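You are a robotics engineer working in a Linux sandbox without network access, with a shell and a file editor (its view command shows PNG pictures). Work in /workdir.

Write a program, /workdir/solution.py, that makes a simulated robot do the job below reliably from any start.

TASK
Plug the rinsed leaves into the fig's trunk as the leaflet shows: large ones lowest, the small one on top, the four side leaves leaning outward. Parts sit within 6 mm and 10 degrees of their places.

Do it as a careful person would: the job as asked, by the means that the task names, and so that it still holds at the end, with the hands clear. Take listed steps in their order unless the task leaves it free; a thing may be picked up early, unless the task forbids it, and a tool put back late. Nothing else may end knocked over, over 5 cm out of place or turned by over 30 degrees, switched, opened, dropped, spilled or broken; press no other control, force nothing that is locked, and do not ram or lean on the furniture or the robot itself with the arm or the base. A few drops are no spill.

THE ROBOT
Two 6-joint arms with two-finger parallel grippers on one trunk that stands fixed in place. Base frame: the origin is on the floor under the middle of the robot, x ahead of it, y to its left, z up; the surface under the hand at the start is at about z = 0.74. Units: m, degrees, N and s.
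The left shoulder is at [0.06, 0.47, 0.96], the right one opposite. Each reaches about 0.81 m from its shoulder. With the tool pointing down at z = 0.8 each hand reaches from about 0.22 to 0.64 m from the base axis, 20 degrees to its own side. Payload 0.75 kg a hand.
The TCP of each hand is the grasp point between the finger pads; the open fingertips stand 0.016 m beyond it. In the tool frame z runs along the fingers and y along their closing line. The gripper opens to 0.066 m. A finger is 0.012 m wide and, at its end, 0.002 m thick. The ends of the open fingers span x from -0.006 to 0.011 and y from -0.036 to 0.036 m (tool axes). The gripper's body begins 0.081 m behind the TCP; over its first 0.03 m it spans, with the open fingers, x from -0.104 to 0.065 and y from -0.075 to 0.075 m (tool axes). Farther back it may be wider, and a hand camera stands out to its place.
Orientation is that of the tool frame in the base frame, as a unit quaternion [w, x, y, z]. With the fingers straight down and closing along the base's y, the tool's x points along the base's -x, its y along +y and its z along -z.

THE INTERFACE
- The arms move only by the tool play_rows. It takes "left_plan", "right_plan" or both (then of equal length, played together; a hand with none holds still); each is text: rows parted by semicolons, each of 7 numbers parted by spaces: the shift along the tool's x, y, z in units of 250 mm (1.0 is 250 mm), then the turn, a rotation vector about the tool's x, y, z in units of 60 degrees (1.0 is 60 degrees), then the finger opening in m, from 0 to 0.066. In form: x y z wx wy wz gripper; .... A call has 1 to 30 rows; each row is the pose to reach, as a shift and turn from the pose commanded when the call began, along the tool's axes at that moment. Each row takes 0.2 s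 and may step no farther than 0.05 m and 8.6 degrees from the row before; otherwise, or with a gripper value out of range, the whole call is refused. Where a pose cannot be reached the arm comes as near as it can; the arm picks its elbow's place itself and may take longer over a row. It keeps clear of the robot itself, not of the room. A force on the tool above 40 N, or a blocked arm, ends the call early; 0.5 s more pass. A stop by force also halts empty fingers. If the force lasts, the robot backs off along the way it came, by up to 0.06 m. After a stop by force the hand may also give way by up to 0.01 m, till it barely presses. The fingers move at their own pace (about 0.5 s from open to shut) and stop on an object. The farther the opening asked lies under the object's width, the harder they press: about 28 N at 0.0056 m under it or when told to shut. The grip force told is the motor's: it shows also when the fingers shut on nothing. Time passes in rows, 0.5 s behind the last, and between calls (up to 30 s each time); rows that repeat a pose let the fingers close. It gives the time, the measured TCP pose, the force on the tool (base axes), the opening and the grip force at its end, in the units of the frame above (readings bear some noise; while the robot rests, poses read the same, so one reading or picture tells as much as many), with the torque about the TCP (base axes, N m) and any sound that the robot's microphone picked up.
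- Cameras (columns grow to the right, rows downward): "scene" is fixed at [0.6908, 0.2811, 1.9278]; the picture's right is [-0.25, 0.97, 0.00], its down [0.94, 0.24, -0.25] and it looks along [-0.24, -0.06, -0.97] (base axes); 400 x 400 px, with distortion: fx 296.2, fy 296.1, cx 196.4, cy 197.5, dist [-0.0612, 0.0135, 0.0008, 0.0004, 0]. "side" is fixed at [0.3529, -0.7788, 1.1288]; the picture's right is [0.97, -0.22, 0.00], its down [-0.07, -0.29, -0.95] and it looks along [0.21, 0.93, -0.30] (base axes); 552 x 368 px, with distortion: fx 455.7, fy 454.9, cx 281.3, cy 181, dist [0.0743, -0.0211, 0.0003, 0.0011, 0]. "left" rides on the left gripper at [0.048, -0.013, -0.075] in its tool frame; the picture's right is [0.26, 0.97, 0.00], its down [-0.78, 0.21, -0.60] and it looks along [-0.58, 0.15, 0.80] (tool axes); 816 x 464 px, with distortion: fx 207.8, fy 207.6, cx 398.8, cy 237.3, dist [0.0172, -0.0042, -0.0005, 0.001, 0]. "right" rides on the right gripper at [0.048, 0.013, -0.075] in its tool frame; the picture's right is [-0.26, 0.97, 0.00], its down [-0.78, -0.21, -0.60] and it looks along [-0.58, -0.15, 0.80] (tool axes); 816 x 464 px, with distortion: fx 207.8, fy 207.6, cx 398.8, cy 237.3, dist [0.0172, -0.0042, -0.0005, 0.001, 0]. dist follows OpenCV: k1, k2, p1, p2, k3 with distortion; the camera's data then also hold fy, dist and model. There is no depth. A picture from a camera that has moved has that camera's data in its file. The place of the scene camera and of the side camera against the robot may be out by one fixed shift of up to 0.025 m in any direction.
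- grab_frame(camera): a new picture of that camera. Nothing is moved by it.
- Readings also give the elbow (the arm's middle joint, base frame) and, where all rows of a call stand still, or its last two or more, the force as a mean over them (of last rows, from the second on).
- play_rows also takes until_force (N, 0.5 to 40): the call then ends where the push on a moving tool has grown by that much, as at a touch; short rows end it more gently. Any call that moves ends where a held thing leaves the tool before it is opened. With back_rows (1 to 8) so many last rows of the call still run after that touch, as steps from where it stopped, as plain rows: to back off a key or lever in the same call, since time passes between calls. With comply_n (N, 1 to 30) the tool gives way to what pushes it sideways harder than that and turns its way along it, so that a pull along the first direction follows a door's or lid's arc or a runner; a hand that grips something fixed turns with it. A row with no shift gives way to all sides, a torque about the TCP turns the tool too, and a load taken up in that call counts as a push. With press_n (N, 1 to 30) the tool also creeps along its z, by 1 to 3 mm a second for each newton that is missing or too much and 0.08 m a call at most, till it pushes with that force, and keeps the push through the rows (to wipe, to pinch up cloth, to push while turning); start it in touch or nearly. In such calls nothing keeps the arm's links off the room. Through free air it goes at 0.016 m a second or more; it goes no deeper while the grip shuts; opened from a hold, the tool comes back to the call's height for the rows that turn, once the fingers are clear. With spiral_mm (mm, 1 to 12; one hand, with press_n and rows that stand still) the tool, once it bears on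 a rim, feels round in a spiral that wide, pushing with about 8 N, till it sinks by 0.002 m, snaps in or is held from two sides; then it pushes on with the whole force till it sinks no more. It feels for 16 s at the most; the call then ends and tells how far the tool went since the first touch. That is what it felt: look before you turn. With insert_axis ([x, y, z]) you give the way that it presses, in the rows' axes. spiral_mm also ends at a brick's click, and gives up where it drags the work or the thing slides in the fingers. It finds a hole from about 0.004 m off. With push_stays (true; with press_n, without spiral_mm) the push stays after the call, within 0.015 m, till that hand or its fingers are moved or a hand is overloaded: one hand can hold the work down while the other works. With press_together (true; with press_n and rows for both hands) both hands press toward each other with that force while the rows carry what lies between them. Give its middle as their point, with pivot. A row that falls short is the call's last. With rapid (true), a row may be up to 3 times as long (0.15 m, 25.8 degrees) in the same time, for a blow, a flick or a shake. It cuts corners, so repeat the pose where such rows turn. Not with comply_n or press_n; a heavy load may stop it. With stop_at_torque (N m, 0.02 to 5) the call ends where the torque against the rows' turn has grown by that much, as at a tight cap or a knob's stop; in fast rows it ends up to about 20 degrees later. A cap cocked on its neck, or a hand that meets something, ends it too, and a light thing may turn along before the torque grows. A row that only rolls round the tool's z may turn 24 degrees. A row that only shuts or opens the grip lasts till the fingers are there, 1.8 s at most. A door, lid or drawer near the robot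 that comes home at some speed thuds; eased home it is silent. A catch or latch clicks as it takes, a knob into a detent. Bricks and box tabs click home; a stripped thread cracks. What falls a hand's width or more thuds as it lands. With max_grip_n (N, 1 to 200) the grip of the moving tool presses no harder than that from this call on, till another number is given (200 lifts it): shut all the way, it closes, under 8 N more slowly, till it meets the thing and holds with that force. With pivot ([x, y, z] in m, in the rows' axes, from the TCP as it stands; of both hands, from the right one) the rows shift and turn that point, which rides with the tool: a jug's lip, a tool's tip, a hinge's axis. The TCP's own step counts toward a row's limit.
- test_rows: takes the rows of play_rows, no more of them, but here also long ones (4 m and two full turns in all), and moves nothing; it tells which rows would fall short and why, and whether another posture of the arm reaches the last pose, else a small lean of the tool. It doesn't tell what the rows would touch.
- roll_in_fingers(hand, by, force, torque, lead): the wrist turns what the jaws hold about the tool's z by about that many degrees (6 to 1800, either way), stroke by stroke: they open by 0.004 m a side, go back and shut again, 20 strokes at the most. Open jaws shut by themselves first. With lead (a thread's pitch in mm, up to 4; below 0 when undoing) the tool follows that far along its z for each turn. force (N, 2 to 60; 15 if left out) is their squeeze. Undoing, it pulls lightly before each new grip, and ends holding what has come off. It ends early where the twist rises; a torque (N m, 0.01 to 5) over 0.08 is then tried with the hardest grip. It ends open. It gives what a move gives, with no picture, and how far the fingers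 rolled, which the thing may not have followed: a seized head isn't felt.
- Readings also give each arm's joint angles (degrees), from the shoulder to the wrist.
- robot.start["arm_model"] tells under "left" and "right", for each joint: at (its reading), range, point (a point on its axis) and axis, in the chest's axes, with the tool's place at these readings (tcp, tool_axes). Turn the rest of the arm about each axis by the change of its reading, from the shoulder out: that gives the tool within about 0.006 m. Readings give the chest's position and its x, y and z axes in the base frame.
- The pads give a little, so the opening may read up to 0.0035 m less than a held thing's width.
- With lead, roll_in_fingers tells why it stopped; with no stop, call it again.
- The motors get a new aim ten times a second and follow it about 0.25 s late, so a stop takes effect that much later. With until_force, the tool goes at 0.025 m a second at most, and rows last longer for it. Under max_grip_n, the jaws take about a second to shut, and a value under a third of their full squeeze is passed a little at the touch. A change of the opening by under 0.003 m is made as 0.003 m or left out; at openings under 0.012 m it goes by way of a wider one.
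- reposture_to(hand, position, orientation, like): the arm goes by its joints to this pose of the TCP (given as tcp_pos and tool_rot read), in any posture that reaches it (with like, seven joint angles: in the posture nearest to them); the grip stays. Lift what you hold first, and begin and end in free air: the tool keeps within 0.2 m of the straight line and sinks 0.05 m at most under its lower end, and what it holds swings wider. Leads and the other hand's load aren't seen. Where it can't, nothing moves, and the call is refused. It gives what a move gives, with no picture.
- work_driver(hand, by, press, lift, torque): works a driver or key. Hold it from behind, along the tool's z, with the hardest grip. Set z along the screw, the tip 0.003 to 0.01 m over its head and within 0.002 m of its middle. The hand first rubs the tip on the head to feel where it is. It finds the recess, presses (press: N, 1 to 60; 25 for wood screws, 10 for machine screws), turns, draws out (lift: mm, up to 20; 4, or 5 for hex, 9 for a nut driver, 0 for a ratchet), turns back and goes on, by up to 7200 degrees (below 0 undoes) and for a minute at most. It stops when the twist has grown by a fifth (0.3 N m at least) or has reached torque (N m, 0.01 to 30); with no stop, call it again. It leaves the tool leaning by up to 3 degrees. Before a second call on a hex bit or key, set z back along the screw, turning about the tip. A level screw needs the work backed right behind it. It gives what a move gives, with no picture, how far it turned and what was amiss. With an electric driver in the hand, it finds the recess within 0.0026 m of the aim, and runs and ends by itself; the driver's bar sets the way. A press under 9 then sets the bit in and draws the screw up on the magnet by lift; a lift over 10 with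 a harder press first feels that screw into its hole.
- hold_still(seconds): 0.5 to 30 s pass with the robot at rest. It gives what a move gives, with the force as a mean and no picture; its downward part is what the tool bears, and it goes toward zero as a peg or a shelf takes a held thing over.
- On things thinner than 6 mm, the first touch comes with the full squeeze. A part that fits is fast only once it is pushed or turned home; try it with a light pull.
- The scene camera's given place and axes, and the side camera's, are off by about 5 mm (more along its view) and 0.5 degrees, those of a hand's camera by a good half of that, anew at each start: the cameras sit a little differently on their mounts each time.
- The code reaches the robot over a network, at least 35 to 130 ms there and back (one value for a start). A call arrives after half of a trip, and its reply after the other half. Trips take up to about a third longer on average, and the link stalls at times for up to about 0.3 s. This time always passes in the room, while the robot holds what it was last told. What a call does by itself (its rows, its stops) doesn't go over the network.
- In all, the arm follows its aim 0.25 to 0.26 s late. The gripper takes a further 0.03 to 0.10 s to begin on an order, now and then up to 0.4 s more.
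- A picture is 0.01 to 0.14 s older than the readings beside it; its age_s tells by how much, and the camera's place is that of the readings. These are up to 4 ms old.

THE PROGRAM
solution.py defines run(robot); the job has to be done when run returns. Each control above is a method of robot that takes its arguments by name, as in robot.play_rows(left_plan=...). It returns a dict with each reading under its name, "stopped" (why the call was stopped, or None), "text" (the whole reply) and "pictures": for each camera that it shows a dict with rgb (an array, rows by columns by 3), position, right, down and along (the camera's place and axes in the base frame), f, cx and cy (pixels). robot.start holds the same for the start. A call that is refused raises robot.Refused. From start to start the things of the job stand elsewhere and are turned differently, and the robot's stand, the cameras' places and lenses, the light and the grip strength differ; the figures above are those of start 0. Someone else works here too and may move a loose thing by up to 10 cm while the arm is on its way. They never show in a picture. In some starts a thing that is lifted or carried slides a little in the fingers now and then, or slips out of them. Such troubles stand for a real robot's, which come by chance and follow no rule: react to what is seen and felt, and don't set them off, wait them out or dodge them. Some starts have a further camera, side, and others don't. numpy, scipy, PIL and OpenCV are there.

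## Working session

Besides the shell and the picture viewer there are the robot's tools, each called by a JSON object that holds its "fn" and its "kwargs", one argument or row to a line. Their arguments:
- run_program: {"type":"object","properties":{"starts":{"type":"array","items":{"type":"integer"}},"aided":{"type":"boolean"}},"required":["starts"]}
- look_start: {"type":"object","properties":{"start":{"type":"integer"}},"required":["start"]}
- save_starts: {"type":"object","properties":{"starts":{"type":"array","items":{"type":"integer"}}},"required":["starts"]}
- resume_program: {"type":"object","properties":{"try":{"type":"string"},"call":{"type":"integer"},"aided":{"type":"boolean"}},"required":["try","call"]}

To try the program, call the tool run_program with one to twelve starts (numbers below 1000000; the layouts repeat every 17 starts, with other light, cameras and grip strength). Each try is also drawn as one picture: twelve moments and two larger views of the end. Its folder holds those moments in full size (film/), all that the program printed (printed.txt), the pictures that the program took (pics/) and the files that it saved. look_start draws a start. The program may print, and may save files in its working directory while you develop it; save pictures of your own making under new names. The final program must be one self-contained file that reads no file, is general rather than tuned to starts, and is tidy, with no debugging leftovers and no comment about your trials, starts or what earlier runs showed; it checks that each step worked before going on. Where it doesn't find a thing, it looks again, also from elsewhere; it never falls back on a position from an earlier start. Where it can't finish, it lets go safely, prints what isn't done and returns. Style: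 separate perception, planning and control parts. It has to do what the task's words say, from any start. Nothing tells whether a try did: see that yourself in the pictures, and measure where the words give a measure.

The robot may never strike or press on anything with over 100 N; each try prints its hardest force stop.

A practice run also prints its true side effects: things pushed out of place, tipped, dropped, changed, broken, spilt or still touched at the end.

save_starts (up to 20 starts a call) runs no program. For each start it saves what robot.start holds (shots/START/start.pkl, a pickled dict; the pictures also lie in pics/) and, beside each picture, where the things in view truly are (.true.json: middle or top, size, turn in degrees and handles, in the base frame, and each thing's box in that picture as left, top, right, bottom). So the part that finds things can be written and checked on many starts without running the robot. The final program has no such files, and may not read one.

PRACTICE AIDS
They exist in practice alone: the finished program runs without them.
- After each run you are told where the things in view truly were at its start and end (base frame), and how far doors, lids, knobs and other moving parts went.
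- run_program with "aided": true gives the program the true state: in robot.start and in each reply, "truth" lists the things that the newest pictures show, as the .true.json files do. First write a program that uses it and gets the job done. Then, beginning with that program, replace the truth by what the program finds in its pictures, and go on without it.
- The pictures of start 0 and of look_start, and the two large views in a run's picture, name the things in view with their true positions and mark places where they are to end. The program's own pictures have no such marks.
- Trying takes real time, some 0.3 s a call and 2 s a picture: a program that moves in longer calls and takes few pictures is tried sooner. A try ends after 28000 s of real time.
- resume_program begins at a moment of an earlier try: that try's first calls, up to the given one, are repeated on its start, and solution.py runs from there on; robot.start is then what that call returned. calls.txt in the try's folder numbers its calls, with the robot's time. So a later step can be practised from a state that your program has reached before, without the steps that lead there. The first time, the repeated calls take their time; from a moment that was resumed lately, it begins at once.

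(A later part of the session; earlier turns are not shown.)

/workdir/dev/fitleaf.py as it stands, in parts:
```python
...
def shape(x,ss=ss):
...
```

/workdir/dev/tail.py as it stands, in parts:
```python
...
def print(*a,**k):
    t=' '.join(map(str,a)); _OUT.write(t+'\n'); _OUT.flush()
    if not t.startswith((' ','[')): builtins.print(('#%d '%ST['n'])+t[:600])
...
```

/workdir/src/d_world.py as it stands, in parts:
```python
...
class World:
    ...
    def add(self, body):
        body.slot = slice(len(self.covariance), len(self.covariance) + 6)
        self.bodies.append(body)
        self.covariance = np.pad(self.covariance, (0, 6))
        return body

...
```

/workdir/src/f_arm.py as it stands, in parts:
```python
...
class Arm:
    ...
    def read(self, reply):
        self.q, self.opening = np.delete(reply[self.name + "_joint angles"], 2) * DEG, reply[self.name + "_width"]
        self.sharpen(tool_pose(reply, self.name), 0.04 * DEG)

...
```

```bash
cd /workdir; for r in 045_start141 045_start149 045_start154 045_start160 044_start148; do echo == $r; grep -n -B9 -A3 "Trying again" runs/$r/trace.txt | cut -c1-130; grep -c carry_pot runs/$r/trace.txt; done
```

```text
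== 045_start141
45-    glide l [-0.   0.8  0.1  0.2] F [-3.  5.  3.]
46-   #14 l sees long block: True n429 s0.91 m1 [-0.2 -0.1  0.2 -0.1  0.1 -0. ]
47-    grip l 0 -> 0.007
48-    glide l [-0.6  1.1 -3.7  0.4] F [ 5. -6. -5.]
49-   #15 l sees large leaf : True n92 s0.88 m0 [ 0.1  0.  -0.6 -0.5 -0.5 -0.3]
50-   #15 l sees long block: True n363 s0.86 m3 [ 0.2  0.3 -0.8  0.  -0.4 -0.2]
51-[c48 t95 r185 cpu31] hand_over large leaf of the long block
52- [c48 t95 r186 cpu31] travel left
53-   !! 49 stopped in row 6 (left hand): the held thing left the tool; the commanded pose is now the measured one | t: 98.2 left_
54:Trying again: the left arm was stopped: stopped in row 6 (left hand): the held thing left the tool; the commanded pose is now t
55-[c49 t98 r188 cpu32] recover 
56- [c49 t98 r188 cpu32] withdraw right
57- [c49 t98 r188 cpu32] rest right
2
== 045_start149
51-    glide l [ 0.3 -0.6  0.8  0.2] F [-2.  4.  3.]
52-   #16 l sees long block: True n430 s0.86 m0 [-0.1  0.1  0.3 -0.   0.  -0. ]
53-    grip l 0 -> 0.007
54-    glide l [ 0.3  0.3 -1.2  0.3] F [ 3. -5. -4.]
55-   #17 l sees large leaf : True n160 s0.69 WIDE(0.35) m9 [ 1.5 -1.9 -3.6 -2.7 23.2 -1.5]
56-   #17 l sees long block: True n408 s0.82 m0 [-0.4  0.3 -0.6 -0.  -0.  -0.2]
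57-[c63 t111 r195 cpu31] hand_over large leaf of the long block
58- [c63 t111 r197 cpu31] travel left
59-   !! 64 stopped in row 8 (left hand): the held thing left the tool; the commanded pose is now the measured one | t: 115.6 left
60:Trying again: the left arm was stopped: stopped in row 8 (left hand): the held thing left the tool; the commanded pose is now t
61-[c64 t116 r199 cpu31] recover 
62- [c64 t116 r199 cpu31] withdraw right
63- [c64 t116 r199 cpu31] rest right
3
== 045_start154
370-    glide l [ 0.3 -0.2 -0.3  0.2] F [-3.  3.  4.]
371-   #109 l sees long block: True n342 s0.87 m1 [-0.3 -0.6  0.6  0.   0.1  0.1]
372-    grip l 0 -> 0.0071
373-    glide l [-0.2 -0.1  1.3  0.4] F [ 2. -1. -4.]
374-   #110 l sees medium leaf: True n113 s0.96 m2 [-0.4  0.2 -0.7 -0.2 -0.1  3.4]
375-   #110 l sees long block: True n216 s0.86 m2 [ 0.1 -0.2 -0.7 -0.2 -0.2  0.3]
376-[c241 t377 r786 cpu78] hand_over medium leaf of the long block
377- [c241 t377 r787 cpu78] travel left
378-   !! 242 stopped in row 6 (left hand): the held thing left the tool; the commanded pose is now the measured one | t: 381.4 le
379:Trying again: the left arm was stopped: stopped in row 6 (left hand): the held thing left the tool; the commanded pose is now 
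380-[c242 t381 r791 cpu79] recover 
381- [c242 t381 r791 cpu79] withdraw right
382- [c242 t381 r791 cpu79] rest right
2
== 045_start160
25-   #8 r sees pot: True n284 s0.94 m1 [ 0.  -0.5  0.5 -0.3  0.  -0. ]
26-    glide r [-0.5  0.3  0.8  0.3] F [-6. -4.  1.]
27-   #9 r sees pot: True n285 s0.96 m1 [ 0.1 -0.6 -0.1 -0.3 -0.1 -0.1]
28-    grip r 0 -> 0.0119
29-   !! 29 stopped in row 3 (right hand): the held thing left the tool; the commanded pose is now the measured one | t: 67.1 left
30- [c29 t67 r150 cpu31] let_go right
31-    grip r 0.026000000000000002 -> 0.0261
32-    glide r [ 1.5  1.8 10.5  1.7] F [ 4.  3. -4.]
33-    glide r [1.2 0.7 7.7 1.2] F [ 4.  4. -3.]
34:Trying again: the right arm was stopped: stopped in row 3 (right hand): the held thing left the tool; the commanded pose is now
35-[c32 t73 r154 cpu31] recover 
36- [c32 t73 r154 cpu31] withdraw left
37- [c32 t73 r154 cpu31] rest left
1
== 044_start148
27-   #9 r sees pot: True n312 s0.97 m0 [-0.1  0.  -0.   0.   0.   0. ]
28-    settle [ 1.  -0.6  0.6  0.2] x2 [0.8 0.  0.9 0.2]
29-   #10 r sees pot: True n317 s0.96 m0 [-0.1 -0.1  0.1 -0.   0.   0. ]
30-    grip r 0 -> 0.0117
31-   !! 33 stopped in row 2 (right hand): the held thing left the tool; the commanded pose is now the measured one | t: 65.5 left
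32- [c33 t66 r157 cpu26] let_go right
33-    grip r 0.026000000000000002 -> 0.026
34-    glide r [ 2.   2.5 10.7  1.6] F [ 5.  5. -4.]
35-    glide r [1.6 1.5 8.1 1.3] F [ 5.  5. -4.]
36:Trying again: the right arm was stopped: stopped in row 2 (right hand): the held thing left the tool; the commanded pose is now
37-[c36 t72 r160 cpu26] recover 
38- [c36 t72 r160 cpu26] withdraw left
39- [c36 t72 r160 cpu26] rest left
3
```

```bash
cd /workdir; cp -r src tmp/src_045; cat src/a_geom.py; sed -n 126,200p src/b_models.py
```

```text
"""Plugs five artificial leaves into the sockets of a potted fig trunk.

The cameras track models of the pot, the drying blocks, the leaves and the fingers. If need be, the pot is
carried by its top socket to where the arms reach all its sockets. Each leaf, the large ones first, is drawn
out of its block, re-gripped with the help of the other hand where the plant leaves no room for the first
grip, and plugged in. A leaf that falls is sought and picked up again. At the end the pot is put back.
"""
import collections
import contextlib
import dataclasses
import functools
import itertools

import cv2
import numpy as np
from scipy.spatial import ConvexHull, KDTree
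from scipy.spatial.transform import Rotation

MM = 1e-3
DEG = np.pi / 180
AHEAD, LEFT, UP = np.eye(3)
TABLE = 0.74
PLATE = 0.19, 0.85  # how far ahead or how high the hands have to be to keep off the plate under the robot
MAST, COLUMN = 0.075, 0.1  # how far a hand keeps from the robot's upright axis, and from that under its shoulder
HANDS = ("left", "right")
RANDOM = np.random.default_rng(0)


class Trouble(Exception):
    """A step did not work out; the message tells what was seen or felt."""


# ==================================================================== geometry

def unit(v):
    v = np.asarray(v, float)
    return v / np.maximum(np.linalg.norm(v, axis=-1, keepdims=True), 1e-12)


def length(v):
    return np.linalg.norm(v, axis=-1)


def wrap(angle):
    return (angle + np.pi) % (2 * np.pi) - np.pi


def rot(vector):
    return cv2.Rodrigues(np.asarray(vector, float))[0]


def pose(position=(0, 0, 0), matrix=np.eye(3)):
    """A rigid transform as a 4 x 4 matrix."""
    T = np.eye(4)
    T[:3, :3], T[:3, 3] = matrix, position
    return T


def upright(position, yaw):
    return pose(position, rot(UP * yaw))


def inv(T):
    return pose(-T[:3, :3].T @ T[:3, 3], T[:3, :3].T)


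def apply(T, points):
    return np.asarray(points) @ T[:3, :3].T + T[:3, 3]


def nudge(step):
    """The transform of a step of six numbers: a shift and a rotation vector."""
    return pose(step[:3], rot(step[3:]))


def step_of(T):
    return np.r_[T[:3, 3], Rotation.from_matrix(T[:3, :3]).as_rotvec()]


def gap(A, B):
    """The distance and the angle between two poses."""
    cosine = (np.sum(A[:3, :3] * B[:3, :3]) - 1) / 2
    return length(A[:3, 3] - B[:3, 3]), np.arccos(np.clip(cosine, -1, 1))


def between(A, B, share):
    return A @ nudge(step_of(inv(A) @ B) * share)


def adjoint(T):
    """Maps a small step in the frame T to the same step in the outer frame."""
    R = T[:3, :3]
    return np.block([[R, np.cross(T[:3, 3], R.T).T], [np.zeros((3, 3)), R]])


def heading(T):
    return np.arctan2(T[1, 0], T[0, 0])


def bearing(v):
    return np.arctan2(v[1], v[0])


def pointing(azimuth, pitch, roll=0.0):
    """The axes of a tool that points along the azimuth, pitched down; unrolled, its camera hangs below."""
    return rot(UP * azimuth) @ rot(LEFT * (np.pi / 2 + pitch)) @ rot(UP * roll)


def corners(centre, half):
    return np.array(list(itertools.product((-1, 1), repeat=3))) * half + centre


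def ring(radius, height, count=16, centre=(0, 0)):
    a = np.arange(count) * 2 * np.pi / count
    return np.c_[centre[0] + radius * np.cos(a), centre[1] + radius * np.sin(a), np.full(count, height)]


class Chain:
    """The kinematics of one arm: waist, shoulder, elbow, forearm roll, wrist bend, wrist roll."""

    UPPER, FOREARM, HAND = np.array([0.0596, 0, 0.3]), 0.3, 0.1997
    LOW = np.array([-100, -60, 2, -175, -105, -175]) * DEG
    HIGH = np.array([100, 70, 165, 175, 0, 175]) * DEG

    def __init__(self, name):
        self.sign = -1 if name == "left" else 1
        self.shoulder = np.array([0.06, -0.47 * self.sign, 0.96])

    def links(self, q):
        """The tool's pose, with the direction of each joint's axis and a point on it."""
        waist = rot(UP * self.sign * q[0])
        elbow = self.shoulder + waist @ rot(LEFT * q[1]) @ self.UPPER
        fore = waist @ rot(LEFT * (q[1] + q[2] - np.pi / 2)) @ rot(AHEAD * self.sign * q[3])
        wrist = elbow + fore[:, 0] * self.FOREARM
        hand = fore @ rot(LEFT * q[4]) @ rot(AHEAD * self.sign * q[5])
        axes = [UP * self.sign, waist[:, 1], waist[:, 1], fore[:, 0] * self.sign, fore[:, 1], hand[:, 0] * self.sign]
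        points = [self.shoulder, self.shoulder, elbow, wrist, wrist, wrist]
        return pose(wrist + hand[:, 0] * self.HAND, hand[:, ::-1] * [-1, 1, 1]), np.array(axes), np.array(points)

    def tool(self, q):
        return self.links(q)[0]

    def jacobian(self, q):
        """The step of the tool, in its own axes, for a turn of each joint."""
        T, axes, points = self.links(q)
        return np.vstack([(np.cross(axes, T[:3, 3] - points) @ T[:3, :3]).T, (axes @ T[:3, :3]).T])

    def joints(self, T):
        """The posture, wrist bent back, that puts the tool at T; None if it is too far away."""
        wrist = T[:3, 3] - T[:3, 2] * self.HAND - self.shoulder
        upper, kink = length(self.UPPER), np.arctan2(self.UPPER[0], self.UPPER[2])
        cosine = (wrist @ wrist - upper ** 2 - self.FOREARM ** 2) / (2 * upper * self.FOREARM)
        if abs(cosine) >= 1:
            return None
        bend = np.arccos(cosine)
        lift = np.arctan2(np.hypot(*wrist[:2]), wrist[2]) - np.arctan2(self.FOREARM * np.sin(bend),
                                                                      upper + self.FOREARM * cosine)
        fore = rot(UP * bearing(wrist)) @ rot(LEFT * (lift + bend - np.pi / 2))
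        M = fore.T @ (T[:3, 2::-1] * [1, 1, -1])
        return np.array([self.sign * bearing(wrist), lift - kink, bend + kink,
                         self.sign * np.arctan2(-M[1, 0], M[2, 0]), -np.arccos(np.clip(M[0, 0], -1, 1)),
                         self.sign * np.arctan2(-M[0, 1], -M[0, 2])])

    def leeway(self, q):
        """How far a posture stays from the joints' stops, a stretched elbow and a straight wrist."""
        if q is None:
            return -np.pi
        return min(np.min(q - self.LOW), np.min(self.HIGH - q), -q[4] - 12 * DEG, (q[2] - 27 * DEG) / 2)
SEATS = {"large": [upright([0, side * 28 * MM, 118 * MM], side * 90 * DEG) for side in (1, -1)],
         "medium": [upright([side * 28 * MM, 0, 146 * MM], (1 - side) * 90 * DEG) for side in (1, -1)],
         "small": [upright([0, 0, 178 * MM], turn * DEG) for turn in (0, 180)]}
POT_RADIUS = 52 * MM


@functools.cache
def pot_shape():
    parts = [solid([ring(44, 0, 36), ring(POT_RADIUS / MM, 80, 36)], CLAY, 8),
             solid([ring(7.9, 78), ring(6, 155)], BARK)]
    for seat in SEATS["large"] + SEATS["medium"] + SEATS["small"][:1]:
        parts.append(box([0, 0, -11.5], [5.95, 5.95, 11.5], SHOOT, 3).moved(seat))
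    for seat in SEATS["large"] + SEATS["medium"]:
        branch = solid([corners([0, 0, -25], [4, 4, 2]), corners([-6, 0, -30], 4), corners([-22, 0, -37], 4)])
        parts.append(branch.moved(seat))
    return Shape.union(parts)


BLOCK_TOP = 22 * MM
BLOCKS = {"long block": (125, {"large": -105, "small": 0, "medium": 105}),  # half length; the leaves' holes
          "short block": (72.5, {"large": 52.5, "medium": -52.5})}


def block_shape(half_length):
    return box([0, 0, 11], [28, half_length, 11], WOOD)


PAD = np.array([3.7, 0, 8]) * MM  # the point of the tool's frame at which the pads take a stem
FINGERTIP = np.array([4.3, 0, 16]) * MM


@functools.cache
def hand_parts():
    """The finger on the side of +y, with its pad at y = 0, the other finger, and the gripper's body."""
    stations = np.array([(16, 9.2, -0.6, 0, 1.8), (-30, 18.2, -17.9, 4.7, 22.4), (-37, 19.6, -20.4, 5.4, 24.9),
                         (-44, 27, -23, 6.1, 25.7), (-52, 28, -25.7, 6.9, 26.7), (-57, 24, -24, 7.3, 27.3),
                         (-70, 20, -22, 7, 28)])
    sections = np.array([[(x, y, s[0]) for x in s[1:3] for y in s[3:]] for s in stations])
    fingers = [Shape.union([solid(sections[k:k + 2] * [1, side, 1], BLACK if k < 4 else UNSEEN, 4 if k < 1 else 7)
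                            for k in range(len(sections) - 1)]) for side in (1, -1)]
    housing = [(x, y, z) for x, z in ((-38, -103), (-38, -131), (-97, -95), (-107, -116), (-68, -135))
               for y in (-24, 24)]
    body = [box([0, 0, -84], [20, 75, 14], grain=12), box([46, 0, -84], [20, 27, 15], grain=12),
            box([-5, 0, -110], [34, 21, 24], grain=12), solid([housing], grain=12),
            solid([ring(34, -130, 8), ring(34, -225, 8)], grain=14)]
    return *fingers, Shape.union(body)


@functools.lru_cache(32)
def hand_shape(opening):
    one, other, body = hand_parts()
    return Shape.union([one.moved(pose(LEFT * opening / 2)), other.moved(pose(-LEFT * opening / 2)), body])
```

```bash
cd /workdir; cat src/c_vision.py; awk 'length>120' src/*.py; cat build.sh; python - <<'EOF'
import ast,re,glob
s=''.join(open(f).read() for f in sorted(glob.glob('/workdir/src/*.py')))
t=ast.parse(s); names=set()
for n in ast.walk(t):
    if isinstance(n,(ast.FunctionDef,ast.ClassDef)): names.add(n.name)
    if isinstance(n,ast.Name) and isinstance(n.ctx,ast.Store): names.add(n.id)
    if isinstance(n,ast.Attribute) and isinstance(n.ctx,ast.Store): names.add(n.attr)
    if isinstance(n,ast.alias): names.add((n.asname or n.name).split('.')[0])
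    if isinstance(n,ast.arg): names.add(n.arg)
print([n for n in names if len(re.findall(r'\b'+n+r'\b',s))<2])
EOF
```

```text
# ==================================================================== perception: fitting a shape to a picture

class Picture:
    """A camera's picture, with the edges in it sorted by their direction and by the colour on their inner side."""

    TURNS = 12

    def __init__(self, data):
        self.image = data["rgb"].astype(np.float32)
        self.size = np.array(self.image.shape[1::-1])
        self.focal, self.centre = np.array([data["f"], data.get("fy", data["f"])]), np.array([data["cx"], data["cy"]])
        self.distortion = data.get("dist", np.zeros(5))
        u, _, v = np.linalg.svd(np.c_[data["right"], data["down"], data["along"]])
        self.pose = pose(data["position"], u @ v)
        self.maps = {}

    def pixels(self, points):
        depth = np.maximum(points[..., 2], MM)
        x, y = points[..., 0] / depth, points[..., 1] / depth
        r = np.minimum(x * x + y * y, 5.5)
        k1, k2, p1, p2, k3 = self.distortion
        gain = 1 + r * (k1 + r * (k2 + r * k3))
        return np.stack([x * gain + 2 * p1 * x * y + p2 * (r + 2 * x * x),
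                         y * gain + 2 * p2 * x * y + p1 * (r + 2 * y * y)], -1) * self.focal + self.centre

    def colours(self, pixels):
        pixels = pixels.astype(np.float32)
        return cv2.remap(self.image, pixels[..., 0], pixels[..., 1], cv2.INTER_LINEAR, borderMode=cv2.BORDER_REPLICATE)

    @staticmethod
    def greenness(colour):
        red, green, blue = np.moveaxis(colour, -1, 0)
        return (green - red + 0.25 * (green - blue)) / (green + red + 20)

    @staticmethod
    def foliage(colours):
        """Which of the colours are those of leaves, whatever the camera's cast; most of the others are the table's."""
        _, green, blue = colours.T
        greenness, vivid = Picture.greenness(colours), green - blue > 0.06 * (green + blue + 20)
        return vivid & (greenness > np.percentile(np.r_[greenness[vivid], 0], 40) + 0.085)

    @staticmethod
    def likeness(tone, inner, outer):
        """How well the colours on both sides of an edge suit the outline of a part with this tone, from 0 to 1."""
        if tone in (SHOOT, BLADE):
            green = Picture.greenness(inner)
            lead = green - Picture.greenness(outer)
            plain = np.minimum(green - 0.01, lead + 0.03 if tone == BLADE else 1)
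            value = np.maximum(plain, np.minimum(green + 0.035, lead - 0.015)) / 0.06
        elif tone == BLACK:
            value = np.minimum((outer - inner).mean(-1) / 6, (140 - inner.mean(-1)) / 50)
        elif tone == CLAY:
            red, beside = ((c[..., 0] - c[..., 1]) / (c[..., 0] + c[..., 1] + 10) for c in (inner, outer))
            value = np.maximum(red - 0.14, np.minimum(red - 0.1, red - beside + 0.02)) / 0.08
        else:
            value = (inner[..., 0] - inner[..., 2]) / (inner[..., 0] + inner[..., 2] + 10) / 0.08
        return np.clip(value, 0, 1)

    def contours(self):
        """The edge pixels, the directions of their normals, and the colours behind and before them."""
        smooth = cv2.GaussianBlur(self.image, (0, 0), 0.7)
        red, green, blue = np.moveaxis(np.log(smooth + 25), -1, 0)
        layers = np.stack([(red + green + blue) / 3, 1.8 * (red - green), (red + green) / 2 - blue], -1)
        dx, dy = (cv2.Sobel(layers, cv2.CV_32F, *order) for order in ((1, 0), (0, 1)))
        strongest = np.argmax(dx * dx + dy * dy, -1)[..., None]
        dx, dy = (np.take_along_axis(d, strongest, -1)[..., 0] for d in (dx, dy))
        rows, columns = np.nonzero(cv2.Canny(np.int16(1000 * dx), np.int16(1000 * dy), 200, 350, L2gradient=True))
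        normals = unit(np.c_[dx[rows, columns], dy[rows, columns]])
        pixels, normals = np.tile(np.c_[columns, rows], (2, 1)), np.r_[normals, -normals]
        inner, outer = (smooth[tuple(np.clip(np.rint(pixels + side * normals), 0, self.size - 1).astype(int).T[::-1])]
                        for side in (-1.8, 1.8))
        return pixels, bearing(normals.T), inner, outer

    def distances(self, tone):
        """For each direction, a map of the distance to the next such edge of a part with this tone."""
        if tone not in self.maps:
            pixels, angles, inner, outer = self.contours
            suited = self.likeness(tone, inner, outer) > 0.5
            layers = np.ones((self.TURNS, *self.size[::-1]), np.uint8)
            for turn, layer in enumerate(layers):
                chosen = suited & (np.abs(wrap(angles - turn * 2 * np.pi / self.TURNS)) < 27 * DEG)
                layer[pixels[chosen, 1], pixels[chosen, 0]] = 0
                layer[:] = 2 * np.minimum(cv2.distanceTransform(layer, cv2.DIST_L2, 3), 127)
            layers[:, [0, -1]] = layers[:, :, [0, -1]] = 255
            self.maps[tone] = layers
        return self.maps[tone]

    def misses(self, pixels, normals, tones):
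        """For sets of outline pixels, the distance from each one to the next edge that suits it."""
        column, row = np.moveaxis(np.clip(np.rint(pixels), 0, self.size - 1).astype(int), -1, 0)
        turn = np.rint(bearing(normals.T) * self.TURNS / (2 * np.pi)).astype(int) % self.TURNS
        result = np.zeros(row.shape)
        for tone in set(tones):
            chosen = tones == tone
            result[..., chosen] = self.distances(tone)[turn[chosen], row[..., chosen], column[..., chosen]] / 2
        return result

    def snap(self, pixels, normals, tones, reach):
        """Seeks an edge along each normal. Returns how far out it lies, and how sure it is from 0 to 1."""
        steps = np.arange(-reach - 2.5, reach + 2.6, 0.5)
        line, tangents = pixels[:, None] + normals[:, None] * steps[:, None], normals[:, None, ::-1] * [1, -1]
        profile = sum(self.colours(line + tangents * side) for side in (-1.2, 0, 1.2)) / 3
        change, inner, outer, steps = profile[:, 5:-3] - profile[:, 3:-5], profile[:, :-8], profile[:, 8:], steps[4:-4]
        height = np.sqrt(change.mean(-1) ** 2 + 4 * change.var(-1))
        strength = height / ((inner + outer).mean(-1) / 2 + 25)
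        for tone in set(tones):
            strength[tones == tone] *= self.likeness(tone, inner[tones == tone], outer[tones == tone])
        before, peak, after = height[:, :-2], height[:, 1:-1], height[:, 2:]
        strength = strength[:, 1:-1] * (peak >= before) * (peak > after)
        offsets = steps[1:-1] + 0.25 * (before - after) / np.minimum(before - 2 * peak + after, -1e-6)
        best = np.arange(len(pixels)), np.argmax(strength / (strength + 0.12) / (1 + (steps[1:-1] / reach) ** 2), 1)
        return np.clip(offsets[best], -reach, reach), strength[best] ** 2 / (strength[best] ** 2 + 0.04 ** 2)


class Outline:
    """The samples of a shape's outline that a camera should see; T and the other shapes are in the camera's frame."""

    # For each tone: how far the model may be off, and how much a sample counts in the search.
    SLACK = np.array([0, 0.2, 1.2, 0.35, 0.8, 0.5, 0.7]) * MM
    WEIGHT = np.array([0, 1.5, 1, 1, 0.7, 0.5, 0.3])

    def __init__(self, picture, T, shape, others=None, most=300):
        eye = inv(T)[:3, 3]
        points, stretch, one, two = np.moveaxis(shape.edges, 1, 0)
        tones, rays = shape.tones[shape.owners], unit(points - eye)
        facing = np.array([np.sum(rays * one, 1), np.sum(rays * two, 1)])
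        crease = (facing.max(0) < -0.15) & (np.sum(one * two, 1) < 0.3) & np.isin(tones, (SHOOT, WOOD))
        seen = apply(T, points)
        pixels = picture.pixels(seen)
        inside = np.all((pixels > 3) & (pixels < picture.size - 4), 1) & (seen[:, 2] > 15 * MM)
        kept = np.flatnonzero(((facing.prod(0) < 0) | crease) & inside & (tones != UNSEEN))
        spans = length(picture.pixels(apply(T, points[kept] + stretch[kept])) - pixels[kept])
        kept = kept[np.diff(np.floor(np.cumsum(np.r_[0, spans]) / 2.5)) > 0]

        outward = unit(np.cross(rays[kept], stretch[kept]))
        outward *= np.sign(np.sum(outward * (one + two)[kept], 1))[:, None]
        ranges = length(points[kept] - eye)
        beside = points[kept] + outward * (ranges * 1.5 / picture.focal[0])[:, None]
        hits = shape.hits(eye, beside)
        hits[np.arange(len(kept)), shape.owners[kept]] = np.inf
        behind = shape.tones
        if others:
            hits, behind = np.c_[hits, others.hits(np.zeros(3), apply(T, beside))], np.r_[behind, others.tones]
        free = ~np.any((hits < ranges[:, None] + MM) | (np.isfinite(hits) & (behind == tones[kept, None])), 1)
        self.count = free.sum()
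        chosen = np.flatnonzero(free)[np.linspace(0, self.count - 1, min(most, self.count)).astype(int)]
        self.picture, self.points, self.tones = picture, points[kept[chosen]], tones[kept[chosen]]
        self.tangents, self.outward = unit(stretch[kept[chosen]]), outward[chosen]
        self.slack = np.hypot(0.35, self.SLACK[self.tones] * picture.focal[0] / ranges[chosen])
        self.weights = self.WEIGHT[self.tones] / max(self.WEIGHT[self.tones].sum(), 1)

    def project(self, T):
        """The samples' pixels, their outward normals, and how the pixels move with a step of the shape."""
        pixels = self.picture.pixels(apply(T, self.points))
        shifted = [self.picture.pixels(apply(T, self.points + 1e-5 * axis)) for axis in np.eye(3)]
        slopes = np.stack(shifted - pixels, -1) / 1e-5
        normals = unit(np.einsum("nij,nj->ni", slopes, self.tangents))[:, ::-1] * [1, -1]
        normals *= np.sign(np.einsum("ni,nij,nj->n", normals, slopes, self.outward))[:, None]
        return pixels, normals, np.concatenate([slopes, np.cross(self.points[:, None], slopes)], -1)

    def scores(self, seen, normals, scale):
        """How well sets of the samples, in the camera's frame, lie on edges; scale is the tolerance in pixels."""
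        misses = self.picture.misses(self.picture.pixels(seen), normals, self.tones)
        return 1 / (1 + (misses / scale) ** 2) @ self.weights

    def search(self, T, covariance):
        """The likeliest step from T, found by a population of guesses that is narrowed down."""
        _, normals, slopes = self.project(T)
        root = np.linalg.cholesky(covariance)
        _, spread, axes = np.linalg.svd(slopes.reshape(-1, 6) @ root / np.sqrt(len(slopes)), full_matrices=False)
        guesses = np.r_[np.zeros((1, 6)), RANDOM.normal(size=(1500, 6))]
        for scale in np.geomspace(np.clip(spread[0] / 2, 3, 12), 2, 5):
            steps = guesses @ axes @ root.T
            turns = T[:3, :3] @ Rotation.from_rotvec(steps[:, 3:]).as_matrix()
            seen = self.points @ turns.transpose(0, 2, 1) + apply(T, steps[:, :3])[:, None]
            scores = self.scores(seen, normals, scale) - np.sum(guesses ** 2, 1) / 200
            elite = guesses[np.argsort(-scores)[:24]]
            sizes = np.minimum(0.6 * scale / spread, 0.7) * RANDOM.uniform(0.2, 1, (480, 1))
            guesses = np.r_[elite, np.repeat(elite, 20, 0) + RANDOM.normal(size=(480, 6)) * sizes]
        return steps[np.argmax(scores)]

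    def refine(self, T, covariance, step):
        """Draws the outline onto the edges. Returns the step from T, its covariance and the share that fits."""
        prior = np.linalg.inv(covariance)
        for reach in (4, 3, 3, 2, 2, 2):
            pixels, normals, slopes = self.project(T @ nudge(step))
            offsets, sure = self.picture.snap(pixels, normals, self.tones, reach)
            slopes, slack = np.einsum("ni,nij->nj", normals, slopes), np.maximum(self.slack, (reach - 1.5) / 2)
            weights = sure / (slack ** 2 * (1 + (offsets / (1.5 * slack)) ** 2) ** 2) / 4
            information = prior + slopes.T @ (slopes * weights[:, None])
            step = step + np.linalg.solve(information, slopes.T @ (weights * offsets) - prior @ step)
        return step, np.linalg.inv(information), self.weights @ ((sure > 0.4) & (np.abs(offsets) < 0.6 + self.slack))
#!/bin/bash
cd /workdir; if [ "$1" = final ]; then cat src/*.py > solution.py; else cat src/*.py dev/tail.py "$@" > solution.py; fi; python3 -m py_compile solution.py
['run']
```

{"fn": "run_program", "kwargs": {
  "starts": [163,164,165,166,167,168,169,170,171,172,173,174]
}}

```text
start 163: the program ran to its end; ended at 1007 s after 689 calls; force stops 0; side effects: none; picture: runs/046_start163/film.png
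truly, at the start (base frame, m): potted fig trunk middle [0.602, -0.083, 0.829], turned -124.0 degrees; medium fig leaf middle [0.493, 0.327, 0.8], turned -14.0 degrees; small fig leaf middle [0.446, 0.23, 0.801], turned -14.0 degrees; large fig leaf middle [0.464, 0.118, 0.795], turned -14.0 degrees; large fig leaf middle [0.538, -0.266, 0.795], turned 7.0 degrees; medium fig leaf middle [0.53, -0.373, 0.8], turned 7.0 degrees; drying block middle [0.432, 0.234, 0.751], turned -104.0 degrees; drying block middle [0.486, -0.325, 0.751], turned -83.0 degrees
truly, at the end (base frame, m): potted fig trunk middle [0.578, -0.065, 0.829], turned -118.0 degrees; medium fig leaf middle [0.519, -0.036, 0.923], turned 152.0 degrees; small fig leaf middle [0.565, -0.058, 0.957], turned 152.0 degrees; large fig leaf middle [0.616, 0.013, 0.891], turned 62.0 degrees; large fig leaf middle [0.537, -0.141, 0.891], turned -118.0 degrees; medium fig leaf middle [0.636, -0.094, 0.923], turned -28.0 degrees; drying block middle [0.432, 0.233, 0.751], turned -104.0 degrees; drying block middle [0.487, -0.325, 0.751], turned -84.0 degrees
#303 undone [] back True [31.  8.] END calls 689 pics 303 t 1006.9 real 1260 cpu 150

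start 164: the program ran to its end; ended at 708 s after 503 calls; force stops 0; side effects: none; picture: runs/046_start164/film.png
truly, at the start (base frame, m): potted fig trunk middle [0.583, -0.018, 0.829], turned -104.0 degrees; medium fig leaf middle [0.486, 0.242, 0.8], turned -27.0 degrees; small fig leaf middle [0.418, 0.159, 0.801], turned -27.0 degrees; large fig leaf middle [0.411, 0.045, 0.795], turned -27.0 degrees; large fig leaf middle [0.499, -0.191, 0.795], turned -11.0 degrees; medium fig leaf middle [0.458, -0.29, 0.8], turned -11.0 degrees; drying block middle [0.405, 0.165, 0.751], turned -117.0 degrees; drying block middle [0.432, -0.231, 0.751], turned -101.0 degrees
truly, at the end (base frame, m): potted fig trunk middle [0.575, -0.015, 0.829], turned -105.0 degrees; medium fig leaf middle [0.511, 0.001, 0.923], turned 165.0 degrees; small fig leaf middle [0.561, -0.01, 0.957], turned 165.0 degrees; large fig leaf middle [0.598, 0.069, 0.891], turned 75.0 degrees; large fig leaf middle [0.551, -0.098, 0.891], turned -105.0 degrees; medium fig leaf middle [0.639, -0.031, 0.923], turned -15.0 degrees; drying block middle [0.404, 0.166, 0.751], turned -117.0 degrees; drying block middle [0.432, -0.231, 0.751], turned -101.0 degrees
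#232 undone [] back True [9. 1.] END calls 503 pics 232 t 707.7 real 997 cpu 110

start 165: the program ran to its end; ended at 854 s after 580 calls; force stops 0; side effects: none; picture: runs/046_start165/film.png
truly, at the start (base frame, m): potted fig trunk middle [0.628, -0.093, 0.829], turned -60.0 degrees; medium fig leaf middle [0.518, 0.262, 0.8], turned -6.0 degrees; small fig leaf middle [0.483, 0.16, 0.801], turned -6.0 degrees; large fig leaf middle [0.515, 0.051, 0.795], turned -6.0 degrees; large fig leaf middle [0.48, -0.252, 0.795], turned -33.0 degrees; medium fig leaf middle [0.405, -0.328, 0.8], turned -33.0 degrees; drying block middle [0.469, 0.162, 0.751], turned -96.0 degrees; drying block middle [0.403, -0.264, 0.751], turned -123.0 degrees
truly, at the end (base frame, m): potted fig trunk middle [0.622, -0.085, 0.829], turned -57.0 degrees; medium fig leaf middle [0.675, -0.047, 0.923], turned 33.0 degrees; small fig leaf middle [0.633, -0.075, 0.957], turned 33.0 degrees; large fig leaf middle [0.573, -0.014, 0.891], turned 123.0 degrees; large fig leaf middle [0.669, -0.158, 0.891], turned -57.0 degrees; medium fig leaf middle [0.568, -0.123, 0.923], turned -147.0 degrees; drying block middle [0.403, -0.263, 0.751], turned -124.0 degrees; drying block middle [0.468, 0.164, 0.751], turned -96.0 degrees
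#262 undone [] back True [10.  2.] END calls 580 pics 262 t 854.0 real 1113 cpu 126

start 166: the program ran to its end; ended at 748 s after 510 calls; force stops 0; side effects: none; picture: runs/046_start166/film.png
truly, at the start (base frame, m): potted fig trunk middle [0.642, -0.076, 0.829], turned -97.0 degrees; medium fig leaf middle [0.512, 0.307, 0.8], turned -7.0 degrees; small fig leaf middle [0.475, 0.206, 0.801], turned -7.0 degrees; large fig leaf middle [0.505, 0.096, 0.795], turned -7.0 degrees; large fig leaf middle [0.587, -0.256, 0.795], turned 10.0 degrees; medium fig leaf middle [0.584, -0.363, 0.8], turned 10.0 degrees; drying block middle [0.461, 0.208, 0.751], turned -97.0 degrees; drying block middle [0.539, -0.317, 0.751], turned -80.0 degrees
truly, at the end (base frame, m): potted fig trunk middle [0.639, -0.082, 0.829], turned -91.0 degrees; medium fig leaf middle [0.705, -0.085, 0.923], turned -1.0 degrees; small fig leaf middle [0.654, -0.083, 0.957], turned -1.0 degrees; large fig leaf middle [0.639, 0.005, 0.891], turned 89.0 degrees; large fig leaf middle [0.638, -0.168, 0.891], turned -91.0 degrees; medium fig leaf middle [0.573, -0.08, 0.923], turned 179.0 degrees; drying block middle [0.462, 0.208, 0.751], turned -98.0 degrees; drying block middle [0.538, -0.318, 0.751], turned -80.0 degrees
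#231 undone [] back True [6. 7.] END calls 510 pics 231 t 748.2 real 990 cpu 110

start 167: the program ran to its end; ended at 840 s after 582 calls; force stops 0; side effects: none; picture: runs/046_start167/film.png
truly, at the start (base frame, m): potted fig trunk middle [0.613, -0.089, 0.829], turned -113.0 degrees; medium fig leaf middle [0.455, 0.26, 0.8], turned 25.0 degrees; small fig leaf middle [0.479, 0.155, 0.801], turned 25.0 degrees; large fig leaf middle [0.563, 0.078, 0.795], turned 25.0 degrees; large fig leaf middle [0.604, -0.287, 0.795], turned -25.0 degrees; medium fig leaf middle [0.541, -0.373, 0.8], turned -25.0 degrees; drying block middle [0.466, 0.149, 0.751], turned -65.0 degrees
truly, at the end (base frame, m): potted fig trunk middle [0.59, -0.073, 0.829], turned -128.0 degrees; medium fig leaf middle [0.538, -0.032, 0.923], turned 142.0 degrees; small fig leaf middle [0.578, -0.064, 0.957], turned 142.0 degrees; large fig leaf middle [0.642, -0.004, 0.891], turned 52.0 degrees; large fig leaf middle [0.537, -0.141, 0.891], turned -128.0 degrees; medium fig leaf middle [0.641, -0.115, 0.923], turned -38.0 degrees; drying block middle [0.466, 0.148, 0.751], turned -65.0 degrees; drying block middle [0.527, -0.312, 0.751], turned -115.0 degrees
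#265 undone [] back True [29. 14.] END calls 582 pics 265 t 840.2 real 1126 cpu 136

start 168: the program ran to its end; ended at 905 s after 619 calls; force stops 0; side effects: none; picture: runs/046_start168/film.png
truly, at the start (base frame, m): potted fig trunk middle [0.614, -0.071, 0.829], turned -116.0 degrees; medium fig leaf middle [0.447, 0.284, 0.8], turned 23.0 degrees; small fig leaf middle [0.466, 0.178, 0.801], turned 23.0 degrees; large fig leaf middle [0.547, 0.098, 0.795], turned 23.0 degrees; large fig leaf middle [0.585, -0.223, 0.795], turned -29.0 degrees; medium fig leaf middle [0.517, -0.305, 0.8], turned -29.0 degrees; drying block middle [0.453, 0.173, 0.751], turned -67.0 degrees; drying block middle [0.509, -0.241, 0.751], turned -119.0 degrees
truly, at the end (base frame, m): potted fig trunk middle [0.59, -0.064, 0.829], turned -126.0 degrees; medium fig leaf middle [0.536, -0.027, 0.923], turned 144.0 degrees; small fig leaf middle [0.578, -0.056, 0.957], turned 144.0 degrees; large fig leaf middle [0.64, 0.007, 0.891], turned 54.0 degrees; large fig leaf middle [0.539, -0.134, 0.891], turned -126.0 degrees; medium fig leaf middle [0.644, -0.101, 0.923], turned -36.0 degrees; drying block middle [0.451, 0.175, 0.751], turned -67.0 degrees; drying block middle [0.508, -0.242, 0.751], turned -119.0 degrees
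#69 Trying again: the right arm was stopped: stopped in row 11 (right hand): the held thing left the tool; the commanded pose is now the measured one.
#269 undone [] back True [26.  8.] END calls 619 pics 269 t 905.2 real 1196 cpu 138

start 169: the program ran to its end; ended at 898 s after 577 calls; force stops 0; side effects: none; picture: runs/046_start169/film.png
truly, at the start (base frame, m): potted fig trunk middle [0.597, -0.082, 0.829], turned -116.0 degrees; medium fig leaf middle [0.489, 0.326, 0.8], turned -25.0 degrees; small fig leaf middle [0.423, 0.241, 0.801], turned -25.0 degrees; large fig leaf middle [0.419, 0.127, 0.795], turned -25.0 degrees; large fig leaf middle [0.543, -0.305, 0.795], turned 32.0 degrees; medium fig leaf middle [0.582, -0.405, 0.8], turned 32.0 degrees; drying block middle [0.41, 0.247, 0.751], turned -115.0 degrees; drying block middle [0.522, -0.381, 0.751], turned -58.0 degrees
truly, at the end (base frame, m): potted fig trunk middle [0.571, -0.065, 0.829], turned -118.0 degrees; medium fig leaf middle [0.512, -0.036, 0.923], turned 152.0 degrees; small fig leaf middle [0.558, -0.059, 0.957], turned 152.0 degrees; large fig leaf middle [0.61, 0.012, 0.891], turned 62.0 degrees; large fig leaf middle [0.53, -0.141, 0.891], turned -118.0 degrees; medium fig leaf middle [0.629, -0.096, 0.923], turned -28.0 degrees; drying block middle [0.41, 0.248, 0.751], turned -115.0 degrees
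#265 undone [] back True [32.  1.] END calls 577 pics 265 t 898.3 real 1148 cpu 139

start 170: the program ran to its end; ended at 917 s after 625 calls; force stops 0; side effects: none; picture: runs/046_start170/film.png
truly, at the start (base frame, m): potted fig trunk middle [0.593, -0.051, 0.829], turned -85.0 degrees; medium fig leaf middle [0.523, 0.287, 0.8], turned 10.0 degrees; small fig leaf middle [0.518, 0.18, 0.801], turned 10.0 degrees; large fig leaf middle [0.579, 0.084, 0.795], turned 10.0 degrees; large fig leaf middle [0.521, -0.213, 0.795], turned 1.0 degrees; medium fig leaf middle [0.501, -0.318, 0.8], turned 1.0 degrees; drying block middle [0.463, -0.266, 0.751], turned -89.0 degrees; drying block middle [0.504, 0.177, 0.751], turned -80.0 degrees
truly, at the end (base frame, m): potted fig trunk middle [0.579, -0.042, 0.829], turned -82.0 degrees; medium fig leaf middle [0.644, -0.034, 0.923], turned 8.0 degrees; small fig leaf middle [0.593, -0.042, 0.957], turned 8.0 degrees; large fig leaf middle [0.564, 0.043, 0.891], turned 98.0 degrees; large fig leaf middle [0.591, -0.127, 0.891], turned -82.0 degrees; medium fig leaf middle [0.514, -0.051, 0.923], turned -172.0 degrees; drying block middle [0.463, -0.266, 0.751], turned -89.0 degrees; drying block middle [0.502, 0.18, 0.751], turned -81.0 degrees
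#281 undone [] back True [16.  3.] END calls 625 pics 281 t 916.9 real 1236 cpu 142

start 171: the program ran to its end; ended at 772 s after 536 calls; force stops 0; side effects: none; picture: runs/046_start171/film.png
truly, at the start (base frame, m): potted fig trunk middle [0.585, -0.07, 0.829], turned -76.0 degrees; medium fig leaf middle [0.498, 0.267, 0.8], turned 18.0 degrees; small fig leaf middle [0.508, 0.16, 0.801], turned 18.0 degrees; large fig leaf middle [0.582, 0.073, 0.795], turned 18.0 degrees; large fig leaf middle [0.479, -0.225, 0.795], turned 20.0 degrees; medium fig leaf middle [0.494, -0.331, 0.8], turned 20.0 degrees; drying block middle [0.494, 0.156, 0.751], turned -72.0 degrees; drying block middle [0.442, -0.294, 0.751], turned -70.0 degrees
truly, at the end (base frame, m): potted fig trunk middle [0.584, -0.078, 0.829], turned -77.0 degrees; medium fig leaf middle [0.648, -0.063, 0.923], turned 13.0 degrees; small fig leaf middle [0.598, -0.075, 0.957], turned 13.0 degrees; large fig leaf middle [0.563, 0.006, 0.891], turned 103.0 degrees; large fig leaf middle [0.605, -0.162, 0.891], turned -77.0 degrees; medium fig leaf middle [0.52, -0.093, 0.923], turned -167.0 degrees; drying block middle [0.442, -0.293, 0.751], turned -71.0 degrees; drying block middle [0.493, 0.157, 0.751], turned -72.0 degrees
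#240 undone [] back True [8. 1.] END calls 536 pics 240 t 771.9 real 1012 cpu 112

start 172: the program ran to its end; ended at 797 s after 524 calls; force stops 0; side effects: none; picture: runs/046_start172/film.png
truly, at the start (base frame, m): potted fig trunk middle [0.595, -0.037, 0.829], turned -77.0 degrees; medium fig leaf middle [0.443, 0.304, 0.8], turned 9.0 degrees; small fig leaf middle [0.437, 0.197, 0.801], turned 9.0 degrees; large fig leaf middle [0.498, 0.1, 0.795], turned 9.0 degrees; large fig leaf middle [0.482, -0.195, 0.795], turned 19.0 degrees; medium fig leaf middle [0.496, -0.301, 0.8], turned 19.0 degrees; drying block middle [0.423, 0.195, 0.751], turned -81.0 degrees; drying block middle [0.444, -0.264, 0.751], turned -71.0 degrees
truly, at the end (base frame, m): potted fig trunk middle [0.594, -0.04, 0.829], turned -79.0 degrees; medium fig leaf middle [0.658, -0.029, 0.923], turned 11.0 degrees; small fig leaf middle [0.608, -0.039, 0.957], turned 11.0 degrees; large fig leaf middle [0.575, 0.044, 0.891], turned 101.0 degrees; large fig leaf middle [0.612, -0.125, 0.891], turned -79.0 degrees; medium fig leaf middle [0.529, -0.053, 0.923], turned -169.0 degrees; drying block middle [0.444, -0.265, 0.751], turned -71.0 degrees; drying block middle [0.424, 0.194, 0.751], turned -80.0 degrees
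#237 undone [] back True [4. 0.] END calls 524 pics 237 t 797.3 real 1060 cpu 120

start 173: the program ran to its end; ended at 909 s after 637 calls; force stops 0; side effects: none; picture: runs/046_start173/film.png
truly, at the start (base frame, m): potted fig trunk middle [0.611, -0.035, 0.829], turned -116.0 degrees; medium fig leaf middle [0.594, 0.34, 0.8], turned -31.0 degrees; small fig leaf middle [0.52, 0.262, 0.801], turned -31.0 degrees; large fig leaf middle [0.503, 0.15, 0.795], turned -31.0 degrees; large fig leaf middle [0.571, -0.225, 0.795], turned 24.0 degrees; medium fig leaf middle [0.596, -0.329, 0.8], turned 24.0 degrees; drying block middle [0.508, 0.27, 0.751], turned -121.0 degrees
truly, at the end (base frame, m): potted fig trunk middle [0.602, -0.025, 0.829], turned -118.0 degrees; medium fig leaf middle [0.544, 0.006, 0.923], turned 152.0 degrees; small fig leaf middle [0.589, -0.018, 0.957], turned 152.0 degrees; large fig leaf middle [0.641, 0.052, 0.891], turned 62.0 degrees; large fig leaf middle [0.561, -0.101, 0.891], turned -118.0 degrees; medium fig leaf middle [0.66, -0.054, 0.923], turned -28.0 degrees; drying block middle [0.508, 0.27, 0.751], turned -121.0 degrees; drying block middle [0.54, -0.297, 0.751], turned -66.0 degrees
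#11 Trying again: the pot is not where it was expected.
#283 undone [] back True [14.  1.] END calls 637 pics 283 t 909.4 real 1181 cpu 132

start 174: the program ran to its end; ended at 805 s after 547 calls; force stops 0; side effects: none; picture: runs/046_start174/film.png
truly, at the start (base frame, m): potted fig trunk middle [0.605, -0.067, 0.829], turned -124.0 degrees; medium fig leaf middle [0.534, 0.294, 0.8], turned -10.0 degrees; small fig leaf middle [0.494, 0.194, 0.801], turned -10.0 degrees; large fig leaf middle [0.52, 0.083, 0.795], turned -10.0 degrees; large fig leaf middle [0.564, -0.269, 0.795], turned -28.0 degrees; medium fig leaf middle [0.496, -0.352, 0.8], turned -28.0 degrees; drying block middle [0.488, -0.288, 0.751], turned -118.0 degrees; drying block middle [0.48, 0.196, 0.751], turned -100.0 degrees
truly, at the end (base frame, m): potted fig trunk middle [0.58, -0.051, 0.829], turned -116.0 degrees; medium fig leaf middle [0.52, -0.024, 0.923], turned 154.0 degrees; small fig leaf middle [0.566, -0.046, 0.957], turned 154.0 degrees; large fig leaf middle [0.616, 0.027, 0.891], turned 64.0 degrees; large fig leaf middle [0.541, -0.128, 0.891], turned -116.0 degrees; medium fig leaf middle [0.639, -0.078, 0.923], turned -26.0 degrees; drying block middle [0.48, 0.197, 0.751], turned -100.0 degrees; drying block middle [0.487, -0.289, 0.751], turned -118.0 degrees
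#262 undone [] back True [31.  9.] END calls 547 pics 262 t 804.6 real 1136 cpu 130
```

```bash
cd /workdir; grep -n -B14 -A22 "Trying again" runs/046_start173/trace.txt | cut -c1-150 | grep -v "withdraw\|rest "; python dev/show.py 46:173 10,11 1.5 220; cp tmp/a.png tmp/a1.png; python dev/show.py 46:173 5,12 1.7; python - <<'EOF'
import cv2,numpy as np
a,b=cv2.imread('/workdir/tmp/a1.png'),cv2.imread('/workdir/tmp/a.png'); w=min(a.shape[1],b.shape[1]); cv2.imwrite('/workdir/tmp/a.png',np.vstack([a[:,:w],b[130:560,:w]]))
EOF
```

```text
24-    glide l [-0.6 -0.2  1.3  0.1] F [-5.  6.  1.]
25-   #8 l sees pot: True n292 s0.86 m0 [-0.7 -0.4 -0.2 -0.   0.2 -0.2]
26-    glide l [0.1 0.  1.8 0.5] F [-7.  6.  3.]
27-   #9 l sees pot: True n269 s0.86 m0 [-0.4 -0.4  0.  -0.1  0.2 -0.1]
28-    settle [ 0.8 -0.1  1.6  0.7] x1 [0.2 0.5 0.6 0.5]
29-   #10 l sees pot: True n279 s0.89 m0 [ 0.2  0.1  0.   0.   0.  -0. ]
30-    grip l 0 -> 0.0118
31-    glide l [4.7 1.3 6.4 1.5] F [-2.  4.  6.]
32-    skim [[0, 2, 2, 3, 4, 6, 7, 7, 5, 4, 4], [12, 13, 13, 12, 10, 5, 2, 2, 3, 5, -12]] [18.2 10.1  4.4  3.7]
33- [c33 t59 r71 cpu17] let_go left
34-    grip l 0.026000000000000002 -> 0.0259
35-    glide l [-0.1 -0.3 -2.3  0.2] F [ 4. -5. -5.]
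36-    glide l [ 0.1 -0.4 -0.4  0.1] F [ 4. -5. -4.]
37-   #11 l sees pot: False n335 s0.27 m8 [22.2  2.5 10.  -0.5 -1.2  6. ]
38:Trying again: the pot is not where it was expected.
39-[c37 t65 r76 cpu17] recover 
48-[c42 t73 r79 cpu17] survey 
49-   #12 s sees pot: False n124 s0.09 m10 [21.3 -9.6 -0.1  0.   0.1 -0.7]
50-   #12 s sees long block: True n240 s0.89 m0 [ 0.  -0.2  0.5  0.  -0.  -0. ]
51-   #12 s sees short block: True n200 s0.84 m0 [-0.2  0.   0.6 -0.1  0.1 -0.1]
54-   #12 s sees pot: False n123 s0.16 m12 [23.6 -8.8 -0.1  0.   0.1 -0.8]
55-   #12 s sees pot: True n129 s0.80 m0 [-0.1  0.   0.2  0.   0.  -0.3]
56-[c43 t73 r85 cpu19] plant large leaf of the long block
57-[c43 t73 r95 cpu22] carry_pot 
59- [c43 t73 r95 cpu22] take right pot pot
60- [c43 t73 r95 cpu22] travel right
```

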